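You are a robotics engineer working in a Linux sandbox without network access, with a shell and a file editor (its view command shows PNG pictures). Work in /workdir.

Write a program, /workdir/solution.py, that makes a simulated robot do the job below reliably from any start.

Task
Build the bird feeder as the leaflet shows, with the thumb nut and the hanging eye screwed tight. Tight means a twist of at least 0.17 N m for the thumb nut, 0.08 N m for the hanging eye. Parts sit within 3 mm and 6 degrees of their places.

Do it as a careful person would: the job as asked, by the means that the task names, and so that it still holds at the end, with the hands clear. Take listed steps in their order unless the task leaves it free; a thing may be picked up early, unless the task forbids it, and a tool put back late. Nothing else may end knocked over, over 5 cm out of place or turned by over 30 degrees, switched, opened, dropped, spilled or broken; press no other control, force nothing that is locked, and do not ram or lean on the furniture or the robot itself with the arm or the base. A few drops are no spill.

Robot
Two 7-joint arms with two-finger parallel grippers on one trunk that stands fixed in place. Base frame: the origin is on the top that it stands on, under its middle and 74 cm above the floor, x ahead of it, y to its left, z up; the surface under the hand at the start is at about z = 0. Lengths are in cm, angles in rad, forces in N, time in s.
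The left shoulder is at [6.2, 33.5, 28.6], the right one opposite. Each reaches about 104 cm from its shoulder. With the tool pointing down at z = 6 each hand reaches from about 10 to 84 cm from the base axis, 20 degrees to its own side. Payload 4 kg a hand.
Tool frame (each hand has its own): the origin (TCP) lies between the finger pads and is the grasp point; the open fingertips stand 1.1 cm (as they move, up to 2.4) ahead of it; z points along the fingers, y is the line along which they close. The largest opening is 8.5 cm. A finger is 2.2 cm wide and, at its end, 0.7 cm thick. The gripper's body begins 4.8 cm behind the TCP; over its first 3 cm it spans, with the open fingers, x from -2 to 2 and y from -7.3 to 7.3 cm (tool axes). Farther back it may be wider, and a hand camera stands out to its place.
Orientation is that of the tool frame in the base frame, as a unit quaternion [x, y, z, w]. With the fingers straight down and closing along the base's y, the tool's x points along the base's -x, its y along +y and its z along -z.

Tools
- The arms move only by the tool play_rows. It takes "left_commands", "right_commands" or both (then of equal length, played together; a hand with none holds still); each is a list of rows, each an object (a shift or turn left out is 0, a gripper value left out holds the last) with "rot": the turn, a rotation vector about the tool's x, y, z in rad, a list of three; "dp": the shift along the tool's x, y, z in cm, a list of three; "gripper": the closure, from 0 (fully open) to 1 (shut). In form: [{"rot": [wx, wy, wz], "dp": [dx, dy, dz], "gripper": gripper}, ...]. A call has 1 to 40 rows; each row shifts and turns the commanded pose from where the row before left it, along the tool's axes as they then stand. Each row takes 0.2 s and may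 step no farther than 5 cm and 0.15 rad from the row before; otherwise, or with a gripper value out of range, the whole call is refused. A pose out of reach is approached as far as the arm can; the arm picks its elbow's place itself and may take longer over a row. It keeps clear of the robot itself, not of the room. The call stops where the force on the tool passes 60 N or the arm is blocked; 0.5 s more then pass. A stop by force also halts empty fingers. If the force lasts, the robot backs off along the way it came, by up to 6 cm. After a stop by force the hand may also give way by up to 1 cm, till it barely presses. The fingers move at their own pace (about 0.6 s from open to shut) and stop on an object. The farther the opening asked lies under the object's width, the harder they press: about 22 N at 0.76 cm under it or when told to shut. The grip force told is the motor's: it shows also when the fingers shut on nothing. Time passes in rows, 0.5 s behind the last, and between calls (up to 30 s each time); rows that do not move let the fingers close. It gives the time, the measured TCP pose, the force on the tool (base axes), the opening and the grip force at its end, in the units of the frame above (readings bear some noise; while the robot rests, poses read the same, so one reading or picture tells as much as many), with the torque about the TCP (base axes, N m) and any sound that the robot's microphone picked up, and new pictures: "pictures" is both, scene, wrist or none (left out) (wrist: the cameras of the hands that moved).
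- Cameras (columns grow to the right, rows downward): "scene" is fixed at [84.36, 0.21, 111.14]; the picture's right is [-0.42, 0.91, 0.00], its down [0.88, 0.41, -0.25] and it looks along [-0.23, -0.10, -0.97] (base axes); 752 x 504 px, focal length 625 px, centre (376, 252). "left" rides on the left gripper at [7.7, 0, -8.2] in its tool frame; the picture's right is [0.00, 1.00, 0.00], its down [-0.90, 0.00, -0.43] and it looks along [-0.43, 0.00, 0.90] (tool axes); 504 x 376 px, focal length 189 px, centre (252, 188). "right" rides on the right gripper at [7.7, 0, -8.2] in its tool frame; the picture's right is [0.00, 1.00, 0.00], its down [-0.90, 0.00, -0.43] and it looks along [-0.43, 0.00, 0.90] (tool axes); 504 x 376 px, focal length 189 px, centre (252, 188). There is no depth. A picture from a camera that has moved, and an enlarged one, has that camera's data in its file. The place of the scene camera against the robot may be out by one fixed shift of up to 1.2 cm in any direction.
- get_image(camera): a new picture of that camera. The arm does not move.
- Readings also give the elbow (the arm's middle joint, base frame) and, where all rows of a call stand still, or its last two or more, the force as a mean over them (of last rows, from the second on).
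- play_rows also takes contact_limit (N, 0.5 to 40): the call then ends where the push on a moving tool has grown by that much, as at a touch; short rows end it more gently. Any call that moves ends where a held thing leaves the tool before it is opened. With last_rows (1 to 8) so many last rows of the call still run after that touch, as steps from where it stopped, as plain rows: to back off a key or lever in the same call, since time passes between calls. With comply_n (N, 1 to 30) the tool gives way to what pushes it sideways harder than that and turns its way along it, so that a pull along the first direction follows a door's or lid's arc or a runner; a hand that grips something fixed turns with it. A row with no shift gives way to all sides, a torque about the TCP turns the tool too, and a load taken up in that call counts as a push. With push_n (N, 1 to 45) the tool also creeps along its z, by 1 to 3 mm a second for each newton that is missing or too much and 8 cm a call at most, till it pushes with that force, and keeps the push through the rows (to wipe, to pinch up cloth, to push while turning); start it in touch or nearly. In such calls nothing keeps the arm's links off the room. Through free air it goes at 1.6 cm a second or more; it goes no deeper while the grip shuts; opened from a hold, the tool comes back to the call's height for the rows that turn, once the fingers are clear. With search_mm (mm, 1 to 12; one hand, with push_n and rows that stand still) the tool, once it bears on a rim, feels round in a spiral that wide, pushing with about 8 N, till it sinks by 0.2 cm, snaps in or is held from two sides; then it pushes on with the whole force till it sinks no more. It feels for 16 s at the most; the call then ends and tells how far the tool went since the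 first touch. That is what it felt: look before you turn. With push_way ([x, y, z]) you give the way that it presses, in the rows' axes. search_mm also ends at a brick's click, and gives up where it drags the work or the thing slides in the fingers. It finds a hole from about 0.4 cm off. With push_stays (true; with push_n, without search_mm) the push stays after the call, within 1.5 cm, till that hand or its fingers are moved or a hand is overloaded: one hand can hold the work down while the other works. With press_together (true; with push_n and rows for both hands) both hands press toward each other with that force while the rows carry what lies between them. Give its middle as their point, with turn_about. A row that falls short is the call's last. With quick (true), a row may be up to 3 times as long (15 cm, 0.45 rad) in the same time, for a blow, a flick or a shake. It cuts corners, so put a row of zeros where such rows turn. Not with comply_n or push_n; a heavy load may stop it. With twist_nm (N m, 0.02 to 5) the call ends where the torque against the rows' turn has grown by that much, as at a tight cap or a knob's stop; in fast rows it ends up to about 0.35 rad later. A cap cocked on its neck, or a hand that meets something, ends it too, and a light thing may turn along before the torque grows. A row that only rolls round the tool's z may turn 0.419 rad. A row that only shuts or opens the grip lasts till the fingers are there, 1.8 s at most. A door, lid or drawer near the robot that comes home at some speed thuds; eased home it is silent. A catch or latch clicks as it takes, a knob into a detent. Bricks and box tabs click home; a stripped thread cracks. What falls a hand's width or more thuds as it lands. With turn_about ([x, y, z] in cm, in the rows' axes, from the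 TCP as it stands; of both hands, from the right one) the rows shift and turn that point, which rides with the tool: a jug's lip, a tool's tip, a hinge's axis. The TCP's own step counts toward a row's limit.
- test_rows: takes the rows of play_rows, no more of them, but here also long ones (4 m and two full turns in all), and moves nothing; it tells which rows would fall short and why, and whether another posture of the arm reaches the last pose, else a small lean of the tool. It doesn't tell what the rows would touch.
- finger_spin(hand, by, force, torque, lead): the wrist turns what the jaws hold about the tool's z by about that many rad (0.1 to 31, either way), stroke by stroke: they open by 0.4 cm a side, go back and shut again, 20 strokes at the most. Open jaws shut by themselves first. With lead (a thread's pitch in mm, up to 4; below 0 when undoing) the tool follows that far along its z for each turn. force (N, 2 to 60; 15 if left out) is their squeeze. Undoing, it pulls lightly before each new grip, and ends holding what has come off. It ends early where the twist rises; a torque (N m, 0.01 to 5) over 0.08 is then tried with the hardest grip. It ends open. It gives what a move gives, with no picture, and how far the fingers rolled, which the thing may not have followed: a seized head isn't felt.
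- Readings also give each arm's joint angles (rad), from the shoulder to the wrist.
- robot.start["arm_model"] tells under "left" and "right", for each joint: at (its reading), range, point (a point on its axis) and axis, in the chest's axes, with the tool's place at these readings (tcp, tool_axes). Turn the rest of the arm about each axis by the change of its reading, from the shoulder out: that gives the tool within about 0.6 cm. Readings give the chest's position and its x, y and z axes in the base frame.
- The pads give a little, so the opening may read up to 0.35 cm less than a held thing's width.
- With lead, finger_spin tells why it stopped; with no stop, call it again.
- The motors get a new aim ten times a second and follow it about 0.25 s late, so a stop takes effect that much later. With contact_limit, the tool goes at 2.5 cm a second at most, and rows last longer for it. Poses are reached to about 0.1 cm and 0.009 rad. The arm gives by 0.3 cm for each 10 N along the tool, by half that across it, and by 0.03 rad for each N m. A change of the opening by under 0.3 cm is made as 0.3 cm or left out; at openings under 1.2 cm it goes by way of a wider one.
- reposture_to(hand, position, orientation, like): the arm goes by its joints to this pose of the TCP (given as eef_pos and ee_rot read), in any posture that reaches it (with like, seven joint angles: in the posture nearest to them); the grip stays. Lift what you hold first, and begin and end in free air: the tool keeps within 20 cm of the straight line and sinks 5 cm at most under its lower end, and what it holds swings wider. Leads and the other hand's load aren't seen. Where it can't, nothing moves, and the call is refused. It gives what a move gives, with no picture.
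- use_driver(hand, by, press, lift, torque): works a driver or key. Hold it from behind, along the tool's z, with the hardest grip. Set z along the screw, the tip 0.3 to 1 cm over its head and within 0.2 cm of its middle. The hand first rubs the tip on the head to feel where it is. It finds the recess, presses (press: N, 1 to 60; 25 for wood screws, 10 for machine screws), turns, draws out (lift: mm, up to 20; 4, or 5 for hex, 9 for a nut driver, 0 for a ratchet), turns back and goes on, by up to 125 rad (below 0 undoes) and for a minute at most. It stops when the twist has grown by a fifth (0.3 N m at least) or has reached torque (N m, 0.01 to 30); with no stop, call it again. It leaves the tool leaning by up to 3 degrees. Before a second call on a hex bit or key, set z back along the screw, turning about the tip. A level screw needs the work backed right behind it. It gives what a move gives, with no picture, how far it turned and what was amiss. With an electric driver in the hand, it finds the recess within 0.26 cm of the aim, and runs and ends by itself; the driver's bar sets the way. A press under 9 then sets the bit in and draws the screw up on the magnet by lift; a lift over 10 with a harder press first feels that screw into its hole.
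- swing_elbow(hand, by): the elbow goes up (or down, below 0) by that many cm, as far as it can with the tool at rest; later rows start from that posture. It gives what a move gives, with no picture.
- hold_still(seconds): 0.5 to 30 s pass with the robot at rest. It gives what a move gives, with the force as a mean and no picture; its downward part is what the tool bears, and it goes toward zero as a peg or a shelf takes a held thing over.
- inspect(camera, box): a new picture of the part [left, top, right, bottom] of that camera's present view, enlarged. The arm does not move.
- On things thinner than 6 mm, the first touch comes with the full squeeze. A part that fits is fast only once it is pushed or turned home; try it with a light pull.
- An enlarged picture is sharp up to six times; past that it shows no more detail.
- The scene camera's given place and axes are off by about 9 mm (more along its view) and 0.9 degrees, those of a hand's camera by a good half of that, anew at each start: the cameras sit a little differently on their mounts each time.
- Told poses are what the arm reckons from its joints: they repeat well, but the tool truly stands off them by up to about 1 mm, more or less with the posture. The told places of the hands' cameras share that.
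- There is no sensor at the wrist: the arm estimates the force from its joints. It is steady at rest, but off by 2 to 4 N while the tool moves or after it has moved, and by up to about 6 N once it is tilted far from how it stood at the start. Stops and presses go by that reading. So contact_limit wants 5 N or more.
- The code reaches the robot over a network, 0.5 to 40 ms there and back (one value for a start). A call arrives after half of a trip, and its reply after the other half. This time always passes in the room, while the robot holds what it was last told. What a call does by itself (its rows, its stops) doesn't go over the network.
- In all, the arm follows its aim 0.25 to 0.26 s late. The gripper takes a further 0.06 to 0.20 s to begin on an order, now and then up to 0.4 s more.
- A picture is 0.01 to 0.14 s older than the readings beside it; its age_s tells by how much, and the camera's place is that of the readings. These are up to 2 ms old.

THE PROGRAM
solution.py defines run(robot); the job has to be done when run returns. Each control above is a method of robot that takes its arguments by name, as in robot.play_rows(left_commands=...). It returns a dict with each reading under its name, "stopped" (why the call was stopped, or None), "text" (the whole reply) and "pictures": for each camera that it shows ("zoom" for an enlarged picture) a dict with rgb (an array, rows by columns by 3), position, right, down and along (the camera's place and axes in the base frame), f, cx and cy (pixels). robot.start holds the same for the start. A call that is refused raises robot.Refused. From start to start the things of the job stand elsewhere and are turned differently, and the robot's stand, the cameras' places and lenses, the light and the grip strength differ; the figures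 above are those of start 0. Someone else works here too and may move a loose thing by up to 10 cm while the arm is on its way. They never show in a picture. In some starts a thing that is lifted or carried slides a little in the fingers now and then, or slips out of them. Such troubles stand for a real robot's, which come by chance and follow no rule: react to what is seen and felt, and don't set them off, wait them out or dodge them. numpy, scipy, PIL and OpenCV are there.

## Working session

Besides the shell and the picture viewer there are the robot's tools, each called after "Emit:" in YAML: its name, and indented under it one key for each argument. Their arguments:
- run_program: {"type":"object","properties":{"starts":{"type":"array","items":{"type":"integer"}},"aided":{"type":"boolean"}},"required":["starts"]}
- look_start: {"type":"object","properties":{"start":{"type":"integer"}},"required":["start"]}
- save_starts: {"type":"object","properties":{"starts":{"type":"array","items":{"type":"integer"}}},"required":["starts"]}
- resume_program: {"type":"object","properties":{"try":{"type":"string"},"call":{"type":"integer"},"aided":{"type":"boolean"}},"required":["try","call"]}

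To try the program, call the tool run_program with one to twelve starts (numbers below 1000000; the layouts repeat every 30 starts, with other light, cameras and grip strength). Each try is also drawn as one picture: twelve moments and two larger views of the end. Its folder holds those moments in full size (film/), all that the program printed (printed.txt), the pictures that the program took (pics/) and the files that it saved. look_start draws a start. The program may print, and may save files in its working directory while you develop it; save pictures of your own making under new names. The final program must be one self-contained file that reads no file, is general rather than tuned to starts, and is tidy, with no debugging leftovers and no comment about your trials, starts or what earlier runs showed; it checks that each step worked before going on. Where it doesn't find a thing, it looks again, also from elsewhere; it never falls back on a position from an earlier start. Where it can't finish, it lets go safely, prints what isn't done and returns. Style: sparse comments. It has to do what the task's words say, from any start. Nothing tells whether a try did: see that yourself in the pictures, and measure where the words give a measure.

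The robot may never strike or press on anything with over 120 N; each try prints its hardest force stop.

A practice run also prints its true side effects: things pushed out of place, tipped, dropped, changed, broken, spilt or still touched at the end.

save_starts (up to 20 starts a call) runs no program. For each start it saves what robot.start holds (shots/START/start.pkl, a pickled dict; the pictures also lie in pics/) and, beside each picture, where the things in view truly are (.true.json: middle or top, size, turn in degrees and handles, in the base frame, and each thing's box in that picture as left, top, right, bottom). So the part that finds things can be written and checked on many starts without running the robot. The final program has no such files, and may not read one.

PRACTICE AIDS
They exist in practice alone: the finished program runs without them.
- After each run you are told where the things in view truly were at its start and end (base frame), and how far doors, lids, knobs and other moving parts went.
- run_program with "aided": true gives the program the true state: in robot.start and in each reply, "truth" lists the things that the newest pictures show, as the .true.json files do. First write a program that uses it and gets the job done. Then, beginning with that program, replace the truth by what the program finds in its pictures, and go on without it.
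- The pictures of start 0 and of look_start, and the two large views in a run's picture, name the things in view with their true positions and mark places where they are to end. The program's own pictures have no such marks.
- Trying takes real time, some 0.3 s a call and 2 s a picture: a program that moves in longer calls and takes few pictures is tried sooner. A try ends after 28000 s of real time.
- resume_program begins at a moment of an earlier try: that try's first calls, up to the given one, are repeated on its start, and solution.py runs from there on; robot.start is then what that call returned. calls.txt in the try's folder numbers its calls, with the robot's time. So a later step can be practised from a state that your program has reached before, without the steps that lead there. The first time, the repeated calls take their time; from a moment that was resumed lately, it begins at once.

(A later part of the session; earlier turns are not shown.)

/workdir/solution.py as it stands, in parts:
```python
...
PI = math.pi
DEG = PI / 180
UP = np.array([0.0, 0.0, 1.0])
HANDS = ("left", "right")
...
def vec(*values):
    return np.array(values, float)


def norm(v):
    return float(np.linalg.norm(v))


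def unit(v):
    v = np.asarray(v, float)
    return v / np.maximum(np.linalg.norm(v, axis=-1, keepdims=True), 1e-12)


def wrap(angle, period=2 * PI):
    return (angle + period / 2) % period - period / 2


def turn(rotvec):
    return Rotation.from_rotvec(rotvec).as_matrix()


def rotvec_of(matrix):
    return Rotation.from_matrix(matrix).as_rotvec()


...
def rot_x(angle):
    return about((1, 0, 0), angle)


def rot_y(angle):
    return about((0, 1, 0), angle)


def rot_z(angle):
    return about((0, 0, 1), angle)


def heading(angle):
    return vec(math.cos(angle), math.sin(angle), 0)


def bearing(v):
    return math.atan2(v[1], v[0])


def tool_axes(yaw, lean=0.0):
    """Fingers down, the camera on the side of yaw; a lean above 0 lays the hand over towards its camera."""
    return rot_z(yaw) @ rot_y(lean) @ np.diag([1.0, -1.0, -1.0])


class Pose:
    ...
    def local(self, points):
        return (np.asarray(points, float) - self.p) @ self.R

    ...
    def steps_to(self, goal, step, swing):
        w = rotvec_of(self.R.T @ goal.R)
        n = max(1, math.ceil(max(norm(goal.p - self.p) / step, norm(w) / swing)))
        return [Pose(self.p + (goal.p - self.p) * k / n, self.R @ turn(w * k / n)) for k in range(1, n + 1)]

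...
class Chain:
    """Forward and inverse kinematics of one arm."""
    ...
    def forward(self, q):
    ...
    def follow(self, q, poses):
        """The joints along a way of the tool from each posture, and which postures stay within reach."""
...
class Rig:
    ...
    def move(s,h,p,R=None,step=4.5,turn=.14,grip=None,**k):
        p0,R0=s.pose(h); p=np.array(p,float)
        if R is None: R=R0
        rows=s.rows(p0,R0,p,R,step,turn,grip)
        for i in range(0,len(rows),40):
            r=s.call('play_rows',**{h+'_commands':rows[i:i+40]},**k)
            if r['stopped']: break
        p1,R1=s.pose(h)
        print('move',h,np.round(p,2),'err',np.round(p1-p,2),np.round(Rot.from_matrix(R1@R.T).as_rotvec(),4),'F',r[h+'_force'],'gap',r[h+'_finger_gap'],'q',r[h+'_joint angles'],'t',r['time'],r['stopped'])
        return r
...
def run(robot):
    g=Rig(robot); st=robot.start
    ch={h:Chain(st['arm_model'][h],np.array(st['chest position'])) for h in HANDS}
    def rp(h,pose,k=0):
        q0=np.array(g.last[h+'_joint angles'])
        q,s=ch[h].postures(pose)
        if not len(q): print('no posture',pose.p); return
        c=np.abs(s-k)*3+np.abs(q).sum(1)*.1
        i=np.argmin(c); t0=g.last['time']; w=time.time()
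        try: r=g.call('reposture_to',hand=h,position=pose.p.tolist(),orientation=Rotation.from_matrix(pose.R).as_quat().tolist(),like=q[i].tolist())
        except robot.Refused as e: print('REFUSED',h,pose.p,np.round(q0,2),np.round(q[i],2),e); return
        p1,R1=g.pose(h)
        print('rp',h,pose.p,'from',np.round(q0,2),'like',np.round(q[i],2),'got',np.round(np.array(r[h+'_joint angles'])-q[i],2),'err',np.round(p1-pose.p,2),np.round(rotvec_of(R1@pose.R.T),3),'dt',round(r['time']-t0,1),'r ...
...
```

```bash
cd /workdir; cat > dev/c_solid.py <<'E'
# ---------------------------------------------------------------- solids

def polygon_distance(corners, points):
    sides = np.roll(corners, -1, 0) - corners
    dx, dy = points[:, :1] - corners[:, 0], points[:, 1:] - corners[:, 1]
    t = np.clip((dx * sides[:, 0] + dy * sides[:, 1]) / (sides ** 2).sum(1), 0, 1)
    distance = np.sqrt(((dx - t * sides[:, 0]) ** 2 + (dy - t * sides[:, 1]) ** 2).min(1))
    crosses = ((dy >= 0) != (dy >= sides[:, 1])) & ((sides[:, 0] * dy > sides[:, 1] * dx) == (sides[:, 1] > 0))
    return np.where(crosses.sum(1) % 2 == 1, -distance, distance)


def spaced(a, b, spacing):
    n = max(1, round(norm(b - a) / spacing))
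    return a + (np.arange(n)[:, None] + 0.5) / n * (b - a)


def outward_normals(corners):
    sides = unit(np.roll(corners, -1, 0) - corners)
    return np.column_stack([sides[:, 1], -sides[:, 0]])


class Lathe:
    """A solid of revolution about its frame's z, from an anticlockwise profile of (r, z)."""

    def __init__(self, profile, frame=None):
        self.profile = np.array(profile, float)
        self.frame = frame or Pose()
        self.normals = outward_normals(self.profile)
        r, z = self.profile.T
        self.filled = np.column_stack([np.where(r > 0, r, -r.max()), z])
        self.centre = self.frame @ vec(0, 0, (z.min() + z.max()) / 2)
        self.radius = math.hypot(r.max(), np.ptp(z) / 2)

    def distance(self, points):
        p = self.frame.local(points)
        return polygon_distance(self.filled, np.column_stack([np.hypot(p[:, 0], p[:, 1]), p[:, 2]]))

    def skin(self, spacing):
        points = []
        for a, b in zip(self.profile, np.roll(self.profile, -1, 0)):
            for r, z in np.linspace(a, b, math.ceil(norm(b - a) / spacing), endpoint=False):
                angles = np.linspace(0, 2 * PI, max(1, math.ceil(2 * PI * r / spacing)), endpoint=False)
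                points.append(np.column_stack([r * np.cos(angles), r * np.sin(angles), 0 * angles + z]))
        return self.frame @ np.vstack(points)

    def edges(self, eye, spacing):
        """Points on creases and outlines as seen from eye, their directions, and which are outlines."""
        eye = self.frame.local(eye)
        points, ways, outline = [np.zeros((0, 3))], [np.zeros((0, 3))], [np.zeros(0, bool)]
        for k, (r, z) in enumerate(self.profile):
            before, after = self.normals[k - 1], self.normals[k]
            if r > 0:
                angles = np.linspace(0, 2 * PI, max(12, round(2 * PI * r / spacing)), endpoint=False)
                c, s = np.cos(angles), np.sin(angles)
                facing = np.outer(eye[0] * c + eye[1] * s - r, [before[0], after[0]]) + (eye[2] - z) * vec(before[1], after[1]) > 0
                convex = before[0] * after[1] > before[1] * after[0]
                rim = (facing[:, 0] != facing[:, 1]) & convex
                keep = rim | (facing.all(1) & (before @ after < 0.8))
                points.append(np.column_stack([r * c, r * s, 0 * c + z])[keep])
                ways.append(np.column_stack([-s, c, 0 * c])[keep])
                outline.append(rim[keep])
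            r2, z2 = self.profile[(k + 1) % len(self.profile)]
            if after[0] > 0.05:
                cosine = (r - after[1] * (eye[2] - z) / after[0]) / max(math.hypot(eye[0], eye[1]), 1e-6)
                for side in (-1, 1) if abs(cosine) < 1 else ():
                    out = heading(bearing(eye) + side * math.acos(cosine))
                    a, b = r * out + z * UP, r2 * out + z2 * UP
                    points.append(spaced(a, b, spacing))
                    ways.append(np.tile(unit(b - a), (len(points[-1]), 1)))
                    outline.append(np.ones(len(points[-1]), bool))
        return self.frame @ np.vstack(points), np.vstack(ways) @ self.frame.R.T, np.concatenate(outline)


class Prism:
    """An anticlockwise polygon of (x, y) drawn out along its frame's z."""

    def __init__(self, corners, z0, z1, frame=None):
        self.corners, self.z0, self.z1 = np.array(corners, float), z0, z1
        self.frame = frame or Pose()
        low, high = vec(*self.corners.min(0), z0), vec(*self.corners.max(0), z1)
        self.centre, self.radius = self.frame @ ((low + high) / 2), norm(high - low) / 2

    def distance(self, points):
        p = self.frame.local(points)
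        d = np.column_stack([polygon_distance(self.corners, p[:, :2]), np.maximum(self.z0 - p[:, 2], p[:, 2] - self.z1)])
        return np.minimum(d.max(1), 0) + np.linalg.norm(np.maximum(d, 0), axis=1)

    def skin(self, spacing):
        rim = np.vstack([np.linspace(a, b, math.ceil(norm(b - a) / spacing), endpoint=False)
                         for a, b in zip(self.corners, np.roll(self.corners, -1, 0))])
        levels = np.linspace(self.z0, self.z1, math.ceil((self.z1 - self.z0) / spacing) + 1)
        return self.frame @ np.vstack([np.column_stack([rim, np.full(len(rim), z)]) for z in levels])

    def edges(self, eye, spacing):
        eye = self.frame.local(eye)
        facing = ((eye[:2] - self.corners) * outward_normals(self.corners)).sum(1) > 0
        lines = []
        for k, (a, b) in enumerate(zip(self.corners, np.roll(self.corners, -1, 0))):
            lines.append((vec(*a, self.z0), vec(*b, self.z0), facing[k], eye[2] < self.z0))
            lines.append((vec(*a, self.z1), vec(*b, self.z1), facing[k], eye[2] > self.z1))
            lines.append((vec(*a, self.z0), vec(*a, self.z1), facing[k], facing[k - 1]))
        points, ways, outline = [np.zeros((0, 3))], [np.zeros((0, 3))], [np.zeros(0, bool)]
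        for a, b, one, other in lines:
            if one or other:
                points.append(spaced(a, b, spacing))
                ways.append(np.tile(unit(b - a), (len(points[-1]), 1)))
                outline.append(np.full(len(points[-1]), one != other))
        return self.frame @ np.vstack(points), np.vstack(ways) @ self.frame.R.T, np.concatenate(outline)


def box(x0, x1, y0, y1, z0, z1, frame=None):
    return Prism([(x0, y0), (x1, y0), (x1, y1), (x0, y1)], z0, z1, frame)


def cylinder(r, z0, z1, frame=None, bore=0.0):
    return Lathe([(bore, z0), (r, z0), (r, z1), (bore, z1)], frame)


def torus(r, wire, frame):
    return Lathe([(r + wire * math.cos(a), wire * math.sin(a)) for a in np.arange(12) * PI / 6], frame)


def distance_to(solids, points, within):
    """Signed distance of points from a group of solids; exact where it is under within."""
    distance = np.full(len(points), float(within))
    for solid in solids:
        near = np.flatnonzero(((points - solid.centre) ** 2).sum(1) < (solid.radius + max(within, 0)) ** 2)
        if len(near):
            distance[near] = np.minimum(distance[near], solid.distance(points[near]))
    return distance


ALONG_X = Pose(R=[[0, 0, 1], [1, 0, 0], [0, 1, 0]])


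def fingertip(gap):
    """How far the fingertips stand ahead of the TCP."""
    return math.sqrt(5.7 ** 2 - (gap / 2 - 0.52) ** 2) - 3.26


def hand_solids(gap):
    """The pads and the rest of the hand, in the tool frame."""
    h, t = gap / 2, fingertip(gap)
    pads, rest = [], []
    for frame in (Pose(), Pose(R=rot_z(PI))):
        link = frame @ ALONG_X
        pads.append(box(-1.1, 1.1, h, h + 0.7, t - 3.75, t, frame))
        rest += [box(-0.8, 0.8, h + 0.7, h + 1.4, t - 3.8, t - 0.45, frame),
                 Prism([(h + 0.1, t - 3.8), (h + 0.1, t - 5), (5.6, -9.4), (7.1, -9.4), (7.1, -7), (h + 3.7, t - 4.3),
                        (h + 1.4, t - 3.8)], -1.4, 1.4, link),
                 Prism([(0.5, -9), (2, -9), (h + 1.2, t - 5), (h + 0.1, t - 4.6)], -2, 2, link)]
    rest += [Prism([(-1.6, -5.1), (-4.4, -8.6), (-4.2, -10.3), (4.2, -10.3), (4.4, -8.6), (1.6, -5.1)], -1.6, 1.6, ALONG_X),
             cylinder(3.9, -22, -10.1),
             box(-5.8, -3.2, -1.8, 1.8, -13.2, -9.0),
             box(-1.3, 1.3, -1.3, 1.3, -2.7, -0.1, Pose((7.7, 0, -8.2), rot_y(-25.5 * DEG))),
             box(3.5, 7.8, -0.7, 0.7, -13.6, -10.2),
             box(3.5, 8.6, -4.6, 4.6, -18, -14)]
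    return pads, rest


E
cat > dev/d_parts.py <<'E'
# ---------------------------------------------------------------- the things

FLOOR, ROD_TOP, SOCKET_RADIUS, SOCKET_TOP = 0.8, 22.5, 6.2, 2.0
SOCKETS = [Pose(SOCKET_RADIUS * heading(k * PI / 2) + FLOOR * UP, rot_z(k * PI / 2 + PI / 2)) for k in range(4)]


def socket_walls(frame, height):
    walls = []
    for side in (frame, frame @ Pose(R=rot_z(PI))):
        walls += [box(0.75, 1.05, -0.65, 0.65, 0, height, side), box(-0.75, 0.75, 0.35, 0.65, 0, height, side)]
    return walls


SOLIDS = {
    "base": [Lathe([(0, 0), (8, 0), (8, 1.6), (7.6, 1.6), (7.6, FLOOR), (2.4, FLOOR), (2.4, 1.3), (0, 1.3)]),
             Lathe([(0, 1.3), (0.3, 1.3), (0.3, ROD_TOP - 0.15), (0.17, ROD_TOP), (0, ROD_TOP)])]
    + [wall for socket in SOCKETS for wall in socket_walls(socket, SOCKET_TOP - FLOOR)],
    "perch": [cylinder(0.6, -2.5, 2.5, Pose((0, 0, 4.0)) @ ALONG_X), box(-0.7, 0.7, -0.3, 0.3, 0, 3.5)],
    "cone": [Lathe([(0.36, 0), (2.05, 0), (2.05, 0.2), (0.9, 1.5), (0.9, 2.8), (0.36, 2.8)])],
    "ring": [Lathe([(2.55, 0), (2.85, 0), (2.85, 3.2), (2.55, 3.2), (2.55, 2.7), (2.2, 2.7), (2.2, 0.5), (2.55, 0.5)])],
    "tube": [cylinder(2.5, 0, 5.5, bore=2.2)],
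    "roof": [Lathe([(0.36, 0.4), (5.5, 0.4), (5.5, 0.6), (1.2, 2.9), (1.2, 4.6), (0.36, 4.6)])],
    "nut": [cylinder(1.25, 0.3, 1.5, bore=0.3)],
    "eye": [cylinder(1.0, 0, 1.6, bore=0.3), torus(1.2, 0.28, Pose((0, 0, 2.45), rot_x(PI / 2)))],
    "holder": [box(-3, 3, -9.5, 9.5, 0, 1.2)]
    + [wall for y in (-6.75, -2.25, 2.25, 6.75) for wall in socket_walls(Pose((0, y, 1.2)), 1.0)],
    "leaflet": [Prism([(-9.7, 0), (9.7, 0), (9.7, 26.5), (3.5, 26.5)], -21, 21, ALONG_X)],
    "trunk": [cylinder(5.5, 0, 11), cylinder(4.5, 0, 150, Pose((-7.5, 0, 0)))],
}
SKINS = {kind: np.vstack([s.skin(0.8) for s in solids]) for kind, solids in SOLIDS.items() if kind not in ("leaflet", "trunk")}
BOUNDS = {kind: (solids[0].centre, max(norm(s.centre - solids[0].centre) + s.radius for s in solids))
          for kind, solids in SOLIDS.items()}


@dataclass(eq=False)
class Thing:
    kind: str
    pose: Pose
    doubt: float = 0.0
    fitted: bool = False

    @property
    def centre(self):
        return self.pose @ BOUNDS[self.kind][0]

    def distance(self, points, within):
        distance = np.full(len(points), float(within))
        near = np.flatnonzero(((points - self.centre) ** 2).sum(1) < (BOUNDS[self.kind][1] + max(within, 0)) ** 2)
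        if len(near):
            distance[near] = distance_to(SOLIDS[self.kind], self.pose.local(points[near]), within)
        return distance


E
cat > dev/x1.py <<'E'
import pickle, time, json
NAMES={'feeder base':'base','perch':'perch','seed cone':'cone','port ring':'ring','seed tube':'tube','feeder roof':'roof','thumb nut':'nut','hanging eye':'eye','leaflet':'leaflet','perch holder':'holder'}
def from_truth(T):
    out=[]
    for t in T:
        k=NAMES[t['name']]; R=rot_z(t['yaw']*DEG)
        if t['tilt']: R=R@rot_x(t['tilt']*DEG)
        out.append(Thing(k,Pose(np.array(t['centre'])-R@vec(0,0,t['size'][2]/2),R)))
        if not t['tilt']: out[-1].pose.p[2]=t['foot_top_z'][0]
    return out
E
cat > dev/e_move.py <<'E'
# ---------------------------------------------------------------- moving

OPEN = 8.5
HIGH = 40.0
LENS = vec(7.7, 0, -8.2)
ROW_STEP, ROW_SWING = 4.5, 0.14


class Blocked(Failed):
    """The arm did not get where it was sent."""


@dataclass
class Leg:
    """A straight piece of a way: where it ends, the opening, the room to keep and what may be touched."""
    pose: Pose
    gap: float = OPEN
    room: float = 1.5
    load: np.ndarray = None
    spare: tuple = ()


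class Arm:
    def __init__(self, rig, name):
        self.rig, self.name = rig, name
        self.chain = Chain(rig.state["arm_model"][name], np.array(rig.state["chest position"]))
        self.side = 1 if name == "left" else -1
        self.held, self.hold = None, None
        self.lens_error, self.calibrated = Pose(), False
        self.skins = {}

    @property
    def other(self):
        return self.rig.arms["right" if self.name == "left" else "left"]

    def reading(self, key):
        return self.rig.state[f"{self.name}_{key}"]

    @property
    def pose(self):
        return Pose(self.reading("eef_pos"), Rotation.from_quat(self.reading("ee_rot")).as_matrix())

    @property
    def q(self):
        return np.array([self.reading("joint angles")])

    @property
    def gap(self):
        return self.reading("finger_gap")

    @property
    def load(self):
        return None if self.held is None else self.hold @ SKINS[self.held.kind]

    def skin(self, gap):
        key = round(min(gap, OPEN) * 5)
        if key not in self.skins:
            pads, rest = hand_solids(key / 5)
            self.skins[key] = np.vstack([s.skin(0.6) for s in pads] + [s.skin(1.0 if s.radius < 5 else 1.5) for s in rest])
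        return self.skins[key]

    def balls(self, q):
        """Centres and radii of balls that cover the links, from the elbow to the wrist first."""
        points, _, tcp, R = self.chain.forward(q)
        shoulder, elbow, wrist, flange = (points[:, j] for j in (1, 3, 5, 6))
        centres = [elbow + t * (wrist - elbow) for t in np.linspace(0, 1, 7)] + [(wrist + flange) / 2]
        centres += [shoulder + t * (elbow - shoulder) for t in np.linspace(0, 0.85, 7)]
        centres += [0 * tcp + vec(*self.chain.shoulder[:2], z) for z in np.arange(0, 24, 2.5)]
        centres += [flange, tcp - 7 * R[:, :, 2], tcp]
        return np.stack(centres, 1), vec(8, 6, 5, 5, 5, 7, 8, 6, 8, 8, 6, 6, 6, 6, 7, *[4.9] * 10, 9.5, 10, 5)

    def tool_clear(self, poses, leg):
        """Whether the hand and its load keep their room at these poses."""
        skin = self.skin(leg.gap)
        hand = np.vstack([pose @ skin for pose in poses])
        if hand[:, 2].min() < min(leg.room, 1.0) / 2:
            return False
        points = hand if leg.load is None else np.vstack([hand] + [pose @ leg.load for pose in poses])
        low, high = points.min(0), points.max(0)
        for thing in self.rig.things:
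            room = leg.room + thing.doubt
            if thing is self.held or thing in leg.spare:
                continue
            if norm(thing.centre - np.clip(thing.centre, low, high)) < BOUNDS[thing.kind][1] + room:
                if thing.distance(points, room + 0.01).min() < room:
                    return False
        for arm, first, last in ((self.other, 0, 28), (self, 8, 25)):
            centres, radii = arm.balls(arm.q)
            for k in [8, *range(15, last)] if first else range(last):
                centre, room = centres[0, k], radii[k] + (0.8 if 15 <= k < 25 else 2)
                if norm(centre - np.clip(centre, low, high)) < room and np.linalg.norm(points - centre, axis=1).min() < room:
                    return False
        return True

    def links_clear(self, track):
        """For each track of joint angles, whether the links stay clear."""
        centres, radii = self.balls(track.reshape(-1, 7))
        centres, radii = centres[:, :15], radii[:15]
        points, room = centres.reshape(-1, 3), np.tile(radii, len(centres))
        good = points[:, 2] > room + 3
        for thing in self.rig.things:
            good &= thing.distance(points, 14) > room + 1.5 + thing.doubt
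        others, sizes = self.other.balls(self.other.q)
        good &= (np.linalg.norm(points[:, None] - others[0], axis=2) - sizes).min(1) > room + 2
        return good.reshape(len(track), -1).all(1) & (centres[:, 0, 2] > 36).reshape(len(track), -1).all(1)

    def way_clear(self, start, legs):
        for leg in legs:
            if not self.tool_clear(start.steps_to(leg.pose, max(1.0, 1.5 * leg.room), 0.15), leg):
                return False
            start = leg.pose
        return True

    def can_follow(self, q, start, legs):
        """The postures among q from which the arm can go the way, and the joints on it."""
        poses = []
        for leg in legs:
            poses += start.steps_to(leg.pose, ROW_STEP, ROW_SWING)
            start = leg.pose
        track, good = self.chain.follow(q, poses)
        if good.any():
            good[good] = self.links_clear(track[good])
        return good, track

    def postures_for(self, legs):
        """The postures at the first leg's end from which the other legs can be gone, each with a cost."""
        q, swivels = self.chain.postures(legs[0].pose)
        if not len(q):
            return q, swivels
        good, track = self.can_follow(q, legs[0].pose, legs)
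        cost = np.abs(swivels) + 4 * np.maximum(0, 0.35 - np.abs(track[:, :, 5]).min(1))
        cost += 4 * np.maximum(0, 0.35 - self.chain.room(track).min(1))
        return q[good], cost[good]

    def overhead(self, pose, height):
        """A pose at that height above the given one, drawn in to what the arm reaches."""
        p = vec(*pose.p[:2], max(height, pose.p[2]))
        line = p - self.chain.wrist * pose.R[:, 2] - self.chain.shoulder
        if p[2] - pose.p[2] > 0.1:
            span = norm(line[:2])
            wanted = np.clip(span, 0.9 * max(line[2], 30) - 4, math.sqrt(max(68 ** 2 - line[2] ** 2, 1)))
            p[:2] += line[:2] / span * (wanted - span)
        return Pose(p, pose.R)

    def crossings(self, goal):
        """Ways through free air to a pose, the low and short ones first."""
        start, gap, load = self.pose, self.gap, self.load
        swing = wrap(goal.yaw - start.yaw)
        for height in sorted({max(h, min(start.p[2], goal.p[2])) for h in (13, 22, 31, HIGH)}):
            a, b = self.overhead(start, height), self.overhead(goal, height)
            for angle in (swing, swing - math.copysign(2 * PI, swing)):
                for bend in (0, 1):
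                    middle = Pose((a.p + b.p) / 2, rot_z(angle / 2) @ a.R @ turn(rotvec_of(a.R.T @ rot_z(-angle) @ b.R) / 2))
                    if bend:
                        u, v = a.p - self.chain.shoulder, b.p - self.chain.shoulder
                        out = max(38, (norm(u[:2]) + norm(v[:2])) / 2) * heading((bearing(u) + bearing(v)) / 2)
                        middle = Pose(vec(*(self.chain.shoulder + out)[:2], max(a.p[2], b.p[2])), middle.R)
                    yield [Leg(a, gap, 0.5, load), Leg(middle, gap, 2.5, load), Leg(b, gap, 2.5, load), Leg(goal, gap, 0.8, load)]

    def travel(self, legs):
        """Goes to the first leg's end, in a posture from which the other legs can be gone."""
        start, goal = self.pose, legs[0].pose
        postures, costs = self.postures_for(legs)
        if not len(postures):
            raise Blocked("no posture reaches the place")
        direct = [[Leg(goal, self.gap, min(legs[0].room, 1.5), self.load)]] if norm(goal.p - start.p) < 15 else []
        for way in itertools.chain(direct, self.crossings(goal)):
            good, track = self.can_follow(self.q, start, way)
            if not good[0] or not self.way_clear(start, way):
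                continue
            good, track = self.can_follow(track[:, -1], goal, legs)
            if good[0] and (np.abs(track[0, :, 5]).min() > 0.2 or costs.min() > 0.6) and self.accepts(way + legs[1:]):
                return self.go([leg.pose for leg in way])
        self.change_posture(legs)

    def change_posture(self, legs):
        """Rises, turns joint by joint into a fitting posture high over the goal, and comes down."""
        goal, gap, load = legs[0].pose, self.gap, self.load
        for height in (HIGH, 34, 28, 22, 16):
            way = [Leg(self.overhead(self.pose, height), gap, 0.3, load)]
            if self.can_follow(self.q, self.pose, way)[0][0] and self.way_clear(self.pose, way):
                self.go([way[0].pose], strict=False)
                break
        options = []
        for height in (HIGH, 34, 28, 22, 16):
            top = self.overhead(goal, height)
            way = [Leg(top, gap, 3, load), Leg(goal, gap, 0.8, load)]
            if self.way_clear(top, way):
                postures, costs = self.postures_for(way + legs[1:])
                options += [(c + 0.4 * np.abs(q - self.q).max() + (HIGH - height) / 8, q, top) for q, c in zip(postures, costs)]
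        options.sort(key=lambda option: option[0])
        for detour in (False, True):
            for _, q, top in options[:10]:
                if self.swing_to(q, top):
                    if self.accepts([Leg(goal)] + legs[1:]):
                        return self.go([goal])
            if detour or not options or not self.swing_home():
                break
        raise Blocked("no free way to the place")

    def swing_to(self, q, pose):
        track = self.q + np.linspace(0, 1, 2 + int(np.abs(q - self.q).max() / 0.07))[1:, None] * (q - self.q)
        _, _, tcp, R = self.chain.forward(track)
        if not (self.links_clear(track[None])[0] and self.tool_clear(list(map(Pose, tcp, R)), Leg(pose, self.gap, 3, self.load))):
            return False
        try:
            self.rig.call("reposture_to", hand=self.name, position=pose.p.tolist(),
                          orientation=Rotation.from_matrix(pose.R).as_quat().tolist(), like=q.tolist())
        except self.rig.robot.Refused:
            return False
        return norm(self.pose.p - pose.p) < 1

    def swing_home(self):
        """Takes up a plain posture with the hand high in front of the shoulder."""
        place = self.chain.shoulder + vec(42, 0, 15)
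        options = [(q, pose) for pose in (Pose(place, tool_axes(yaw)) for yaw in (0, PI / 2, -PI / 2))
                   for q in self.chain.postures(pose, (0,))[0] if q[5] > 0]
        return any(self.swing_to(q, pose) for q, pose in sorted(options, key=lambda option: np.abs(option[0] - self.q).max()))

    def rows(self, poses, step=ROW_STEP, swing=ROW_SWING):
        rows, last = [], self.pose
        for goal in poses:
            if rows and norm(goal.p - last.p) < 1e-3 and norm(rotvec_of(last.R.T @ goal.R)) < 1e-3:
                continue
            for pose in last.steps_to(goal, step, swing):
                rows.append({"dp": last.local(pose.p).tolist(), "rot": rotvec_of(last.R.T @ pose.R).tolist()})
                last = pose
        return rows

    def accepts(self, legs):
        """Whether the robot itself sees no trouble on a way."""
        rows = self.rows([leg.pose for leg in legs], 30, 0.6)
        try:
            return "fall short" not in self.rig.robot.test_rows(**{f"{self.name}_commands": rows})["text"]
        except self.rig.robot.Refused:
            return True

    def play(self, rows, **options):
        for k in range(0, len(rows), 40):
            reply = self.rig.call("play_rows", **{f"{self.name}_commands": rows[k:k + 40]}, **options)
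            if reply["stopped"]:
                break
        return reply

    def go(self, poses, step=ROW_STEP, swing=ROW_SWING, strict=True, **options):
        reply = self.play(self.rows(poses, step, swing), **options)
        off = max(norm(self.pose.p - poses[-1].p), 15 * norm(rotvec_of(self.pose.R.T @ poses[-1].R)))
        if strict and (reply["stopped"] or off > 1.0):
            raise Blocked(f"the {self.name} arm fell short by {off:.1f} cm ({reply['stopped']})")
        return reply

    def set_gap(self, gap):
        return self.play([{"gripper": float(np.clip(1 - gap / 8.53, 0, 1))}])

    def park(self):
        for angle, height in itertools.product((1.1, 0.8, 1.4, 0.5), (HIGH + 2,)):
            place = vec(*self.chain.shoulder[:2], height) + 36 * heading(self.side * angle)
            if norm(self.pose.p - place) < 3:
                return
            yaw = self.pose.yaw + self.side * angle - bearing(self.pose.p - self.chain.shoulder)
            for more in (0, 0.8, -0.8):
                try:
                    return self.travel([Leg(Pose(place, tool_axes(yaw + more)), self.gap, 2.5, self.load)])
                except Blocked:
                    continue


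class Rig:
    """The robot and what is known of the table."""

    def __init__(self, robot):
        self.robot, self.state = robot, dict(robot.start)
        self.things = [Thing("trunk", Pose())]
        self.arms = {name: Arm(self, name) for name in HANDS}

    def call(self, control, **arguments):
        reply = getattr(self.robot, control)(**arguments)
        self.state.update(reply)
        return reply


E
cat > dev/t1.py <<'E'
def run(robot):
    rig=Rig(robot); T=robot.start['truth']; rig.things+=from_truth(T['things'] if isinstance(T,dict) else T)
    oc=rig.call; n=[0]
    def call(c,**k):
        r=oc(c,**k); 
        if c=='reposture_to': print('   reposture',r['time'])
        return r
    rig.call=call
    L,R=rig.arms['left'],rig.arms['right']
    def shoot(a,name,P,rad):
        p=rig.call('get_image',camera=a.name)['pictures'][a.name]
        d=P-p['position']; z=d@p['along']; u=p['cx']+p['f']*(d@p['right'])/z; v=p['cy']+p['f']*(d@p['down'])/z
        h=max(p['f']*rad/z,31)
        q=rig.call('inspect',camera=a.name,box=[int(max(0,u-h*1.34)),int(max(0,v-h)),int(min(504,u+h*1.34)),int(min(376,v+h))])['pictures']['zoom']
        n[0]+=1; pickle.dump(dict(full=p,zoom=q,pose=(a.pose.p,a.pose.R),hand=a.name,gap=a.gap),open(f'v{n[0]:02d}_{name}.pkl','wb'))
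        print(n[0],name,a.name,rig.state['time'],np.round(a.pose.local(p['position']),2),np.round(a.pose.R.T@p['along'],4),np.round(a.pose.R.T@p['right'],4))
    def view(a,name,P,rad,poses):
        for pose in poses:
            legs=[Leg(pose)]
            if not a.tool_clear([pose],legs[0]): continue
            try: a.travel(legs)
            except Blocked as e: print(name,e); continue
            shoot(a,name,P,rad); return
        print('no view',name)
    G=lambda k:[t for t in rig.things if t.kind==k]
    R.park()
    b=G('base')[0]; B=b.pose.p
    for yaw in (PI,PI-2.1,PI-4.2):
        view(L,'base',B+2*UP,10,[Pose(B+27*UP,tool_axes(yaw))])
        shoot(L,'tip',B+22*UP,1.5)
    for yaw in (2.2,.8,3.5):
        view(L,'tiplean',B+21*UP,2.2,[Pose(B+25*UP,tool_axes(yaw,36*DEG))])
    for k in range(4):
        S=(b.pose@SOCKETS[k]).p; yaw=bearing(S-B)
        view(L,'sock',S+1*UP,2.0,[Pose(S+7.5*UP,tool_axes(yaw+d,l*DEG)) for d,l in ((0,25 if k%2 else 36),(0,20),(.4,30))])
        shoot(L,'basenear',B+2*UP,9)
    for t in G('cone')+G('nut')+G('ring')[:1]+G('tube')[1:]+G('perch')[:1]+G('eye')+G('holder')+G('roof'):
        a=L if t.kind not in('roof','eye') else R
        if t.kind=='eye': L.park()
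        if t.kind=='holder': R.park()
        if t.kind=='roof': L.park()
        P=t.centre if t.kind!='perch' else t.pose.p+2.3*UP; rad=dict(roof=6.5,holder=10,perch=3.4).get(t.kind,BOUNDS[t.kind][1]*1.15)
        if t.kind=='eye': rad=2.6
        top=(t.pose@SKINS[t.kind])[:,2].max()
        y0=bearing(a.chain.shoulder-P)
        view(a,t.kind+'_top',P,rad,[Pose(vec(*P[:2],top+5+(rad>6)*6)-6*heading(y0+d),tool_axes(y0+d)) for d in (0,1,-1,2,-2,3)])
        for dd in (0,1.3):
          view(a,t.kind+'_side',P,rad,[Pose(vec(*P[:2],h)+(1+rad*.5)*heading(y0+d+dd),tool_axes(y0+d+dd,45*DEG)) for h in (max(3.5,top+1),top+4) for d in (0,.4,-.4,1,-1,2,-2,3)])
E
cat > dev/mk.sh <<'E'
#!/bin/bash
cd /workdir; cat dev/[a-r]_*.py > lib.py; cat lib.py "$@" > solution.py; cat dev/x1.py >> lib.py; python3 -c "import solution"
E
chmod +x dev/mk.sh; dev/mk.sh dev/x1.py dev/t1.py
```

```text
(no output)
```

Emit:
run_program:
  starts: [1]
  aided: true

```text
start 1: the program ran to its end; ended at 239 s after 163 calls; force stops 0; side effects: none; picture: runs/009_start1/film.png
truly, at the start (base frame, cm): feeder base middle [49.7, -10.1, 11.3], turned 140.0 degrees; perch middle [63.1, 0.8, 2.3], turned -61.0 degrees; perch middle [82.4, -33.8, 2.3], turned -155.0 degrees; perch middle [65.8, -20.3, 3.5], turned -144.0 degrees; perch middle [78.4, -12.9, 2.3], turned 132.0 degrees; seed cone middle [21.1, 0.9, 1.4], turned 28.0 degrees; port ring middle [33.1, 12.1, 1.6], turned -143.0 degrees; seed tube middle [43.7, -28.3, 2.8], turned 136.0 degrees; port ring middle [29.9, 23.3, 1.6], turned -75.0 degrees; seed tube middle [41.6, 6.1, 2.8], turned 128.0 degrees; feeder roof middle [64.9, -42.6, 2.3], turned -79.0 degrees; thumb nut middle [40.0, -2.0,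 0.8], turned 122.0 degrees; hanging eye middle [73.9, -5.5, 0.8], turned 173.0 degrees; leaflet middle [37.8, -47.8, 13.3], turned 126.0 degrees; perch holder middle [62.1, -20.8, 1.1], turned 119.0 degrees
truly, at the end (base frame, cm): feeder base middle [49.7, -10.1, 11.3], turned 140.0 degrees; perch middle [63.1, 0.8, 2.3], turned -61.0 degrees; perch middle [82.4, -33.8, 2.3], turned -155.0 degrees; perch middle [65.8, -20.3, 3.5], turned -144.0 degrees; perch middle [78.4, -12.9, 2.3], turned 132.0 degrees; seed cone middle [21.1, 0.9, 1.4], turned 28.0 degrees; port ring middle [33.1, 12.1, 1.6], turned -143.0 degrees; seed tube middle [43.7, -28.3, 2.8], turned 136.0 degrees; port ring middle [29.9, 23.3, 1.6], turned -75.0 degrees; seed tube middle [41.6, 6.1, 2.8], turned 128.0 degrees; feeder roof middle [64.9, -42.6, 2.3], turned -79.0 degrees; thumb nut middle [40.0, -2.0, 0.8], turned 122.0 degrees; hanging eye middle [73.9, -5.5, 0.8], turned 173.0 degrees; perch holder middle [62.1, -20.8, 1.1], turned 119.0 degrees; leaflet middle [37.8, -47.8, 13.3], turned 126.0 degrees
.4297  0.002   0.903 ] [ 0.0016  1.     -0.0015]
tube_side no posture reaches the place
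tube_side no posture reaches the place
tube_side no posture reaches the place
27 tube_side left 121.2 [ 7.6  -0.1  -8.32] [-0.4289  0.0023  0.9034] [ 0.001   1.     -0.0019]
28 tube_side left 122.4 [ 7.59 -0.1  -8.27] [-4.304e-01  9.000e-04  9.026e-01] [ 2.e-04  1.e+00 -1.e-03]
   reposture 138.2
29 perch_top left 141.2 [ 7.62 -0.1  -8.31] [-4.293e-01  7.000e-04  9.031e-01] [ 1.e-03  1.e+00 -4.e-04]
   reposture 149.0
30 perch_side left 151.9 [ 7.58 -0.1  -8.28] [-4.305e-01 -3.000e-04  9.027e-01] [-4.e-04  1.e+00  1.e-04]
perch_side no posture reaches the place
perch_side no posture reaches the place
31 perch_side left 153.9 [ 7.6  -0.12 -8.32] [-0.4298  0.0012  0.903 ] [ 1.4e-03  1.0e+00 -7.0e-04]
   reposture 163.7
eye_top no posture reaches the place
eye_top no posture reaches the place
eye_top no posture reaches the place
   reposture 177.1
32 eye_top right 180.2 [ 7.54  0.09 -8.22] [-0.4313  0.0029  0.9022] [ 0.0036  1.     -0.0014]
eye_side no posture reaches the place
eye_side no posture reaches the place
eye_side no posture reaches the place
eye_side no posture reaches the place
eye_side no posture reaches the place
eye_side no posture reaches the place
no view eye_side
   reposture 194.0
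33 eye_side right 197.1 [ 7.55  0.12 -8.21] [-0.43    0.0025  0.9028] [ 8.0000e-04  1.0001e+00 -2.5000e-03]
   reposture 213.1
holder_top no posture reaches the place
holder_top no posture reaches the place
holder_top no posture reaches the place
holder_top no posture reaches the place
holder_top no posture reaches the place
holder_top no posture reaches the place
no view holder_top
holder_side no posture reaches the place
holder_side no posture reaches the place
holder_side no posture reaches the place
no view holder_side
holder_side no posture reaches the place
holder_side no posture reaches the place
34 holder_side left 221.4 [ 7.66 -0.1  -8.3 ] [-0.4293  0.0018  0.9032] [ 0.0021  0.9999 -0.001 ]
roof_top no posture reaches the place
35 roof_top right 234.3 [ 7.56  0.11 -8.2 ] [-0.4302  0.003   0.9028] [ 0.0031  0.9999 -0.0018]
roof_side no posture reaches the place
36 roof_side right 237.4 [ 7.54  0.13 -8.19] [-0.4291  0.0013  0.9033] [ 2.0e-04  1.0e+00 -1.2e-03]
roof_side no posture reaches the place
roof_side no posture reaches the place
roof_side no posture reaches the place
37 roof_side right 238.7 [ 7.57  0.15 -8.21] [-0.4292  0.0023  0.9032] [ 0.0012  1.     -0.002 ]
```

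```bash
cd /workdir; grep -v 'no posture' runs/009_start1/printed.txt | head -36 | cut -c1-120; cat > dev/sheet.py <<'E'
import cv2,numpy as np
def sheet(ims,out='/workdir/tmp/a.jpg',cols=3,w=None,names=None,q=88):
    ims=[i.copy() for i in ims]
    if w: ims=[cv2.resize(i,(w,round(i.shape[0]*w/i.shape[1])),interpolation=cv2.INTER_AREA) for i in ims]
    H=max(i.shape[0] for i in ims); W=max(i.shape[1] for i in ims)
    ims=[cv2.copyMakeBorder(i,0,H-i.shape[0],0,W-i.shape[1],0) for i in ims]
    for i,n in zip(ims,names or []): cv2.putText(i,str(n),(4,16),0,.5,(0,0,255),1,16)
    while len(ims)%cols: ims.append(0*ims[0])
    cv2.imwrite(out,np.vstack([np.hstack(ims[i:i+cols]) for i in range(0,len(ims),cols)]),[1,q])
E
python3 - <<'E'
import sys,glob,pickle; sys.path.insert(0,'/workdir/dev')
from sheet import *
F=sorted(glob.glob('/workdir/runs/009_start1/v*.pkl'))
L=lambda i,k:pickle.load(open(F[i-1],'rb'))[k]['rgb'][:,:,::-1]
sel=[(1,'full'),(1,'zoom'),(2,'zoom'),(7,'full'),(7,'zoom'),(9,'full'),(9,'zoom'),(11,'full'),(11,'zoom')]
sheet([L(*s) for s in sel],names=[F[s[0]-1].split('/')[-1] for s in sel])
sel=[(i,'zoom') for i in (17,18,20,21,23,24,26,27,30,32,33,36)]
sheet([L(*s) for s in sel],'/workdir/tmp/b.jpg',names=[F[s[0]-1].split('/')[-1] for s in sel])
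E
```

```text
1 base left 6.0 [ 7.61 -0.13 -8.29] [-0.4306  0.0013  0.9025] [ 1.7e-03  1.0e+00 -6.0e-04]
2 tip left 6.0 [ 7.57 -0.13 -8.27] [-4.309e-01  5.000e-04  9.024e-01] [1.8e-03 1.0e+00 2.0e-04]
3 base left 13.0 [ 7.61 -0.11 -8.28] [-0.4301 -0.0015  0.9027] [0.0012 1.     0.0023]
4 tip left 13.0 [ 7.63 -0.11 -8.28] [-0.43   -0.0019  0.9028] [5.0e-04 1.0e+00 2.3e-03]
5 base left 16.9 [ 7.63 -0.13 -8.31] [-0.4316  0.001   0.9021] [ 1.000e-03  9.999e-01 -6.000e-04]
6 tip left 16.9 [ 7.63 -0.11 -8.3 ] [-4.316e-01 -2.000e-04  9.021e-01] [-1.2e-03  1.0e+00 -3.0e-04]
7 tiplean left 22.1 [ 7.64 -0.1  -8.26] [-0.4293  0.0031  0.9032] [ 0.0036  1.     -0.0016]
   reposture 31.5
8 tiplean left 33.0 [ 7.59 -0.09 -8.3 ] [-0.4293  0.0012  0.9033] [ 2.4e-03  1.0e+00 -1.0e-04]
   reposture 46.5
9 tiplean left 47.9 [ 7.62 -0.11 -8.3 ] [-0.4303  0.0015  0.9028] [ 1.400e-03  9.999e-01 -9.000e-04]
10 sock left 51.5 [ 7.61 -0.12 -8.27] [-0.4304  0.0029  0.9026] [ 3.000e-04  9.999e-01 -3.000e-03]
11 basenear left 51.5 [ 7.61 -0.12 -8.27] [-0.4301  0.0029  0.9028] [ 2.0e-04  1.0e+00 -3.1e-03]
12 sock left 54.8 [ 7.6  -0.11 -8.33] [-0.4289  0.0011  0.9033] [ 1.6e-03  1.0e+00 -4.0e-04]
13 basenear left 54.8 [ 7.6  -0.11 -8.33] [-4.293e-01  5.000e-04  9.032e-01] [1.3000e-03 1.0001e+00 2.0000e-04]
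no view sock
14 basenear left 54.8 [ 7.6  -0.1  -8.32] [-4.295e-01  3.000e-04  9.031e-01] [9.e-04 1.e+00 3.e-04]
   reposture 66.8
15 sock left 69.0 [ 7.62 -0.08 -8.29] [-0.4299 -0.      0.9028] [1.6e-03 1.0e+00 7.0e-04]
16 basenear left 69.0 [ 7.63 -0.11 -8.28] [-4.295e-01  1.000e-04  9.030e-01] [0.0023 0.9999 0.001 ]
   reposture 77.1
17 cone_top left 79.4 [ 7.62 -0.11 -8.28] [-4.290e-01 -1.000e-04  9.033e-01] [1.7e-03 1.0e+00 8.0e-04]
18 cone_side left 83.3 [ 7.65 -0.09 -8.31] [-0.4306  0.001   0.9025] [ 1.8e-03  1.0e+00 -2.0e-04]
19 cone_side left 87.0 [ 7.58 -0.15 -8.27] [-0.4316  0.0025  0.9021] [ 0.0019  1.0001 -0.0019]
20 nut_top left 92.3 [ 7.62 -0.11 -8.32] [-4.289e-01  3.000e-04  9.033e-01] [1.8e-03 1.0e+00 6.0e-04]
21 nut_side left 101.9 [ 7.62 -0.11 -8.29] [-0.4294  0.0024  0.9031] [ 6.0000e-04  1.0001e+00 -2.4000e-03]
22 nut_side left 103.2 [ 7.63 -0.14 -8.31] [-0.4307  0.0033  0.9025] [ 0.0019  0.9999 -0.0028]
23 ring_top left 106.8 [ 7.6  -0.1  -8.29] [-4.290e-01  2.000e-04  9.033e-01] [1.300e-03 9.999e-01 3.000e-04]
24 ring_side left 110.8 [ 7.59 -0.07 -8.29] [-0.4298  0.0011  0.9029] [-4.0e-04  1.0e+00 -1.4e-03]
25 ring_side left 113.6 [ 7.61 -0.1  -8.31] [-4.300e-01  5.000e-04  9.028e-01] [-6.e-04  1.e+00 -9.e-04]
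26 tube_top left 117.7 [ 7.6  -0.12 -8.29] [-0.4297  0.002   0.903 ] [ 0.0016  1.     -0.0015]
27 tube_side left 121.2 [ 7.6  -0.1  -8.32] [-0.4289  0.0023  0.9034] [ 0.001   1.     -0.0019]
28 tube_side left 122.4 [ 7.59 -0.1  -8.27] [-4.304e-01  9.000e-04  9.026e-01] [ 2.e-04  1.e+00 -1.e-03]
   reposture 138.2
29 perch_top left 141.2 [ 7.62 -0.1  -8.31] [-4.293e-01  7.000e-04  9.031e-01] [ 1.e-03  1.e+00 -4.e-04]
   reposture 149.0
```

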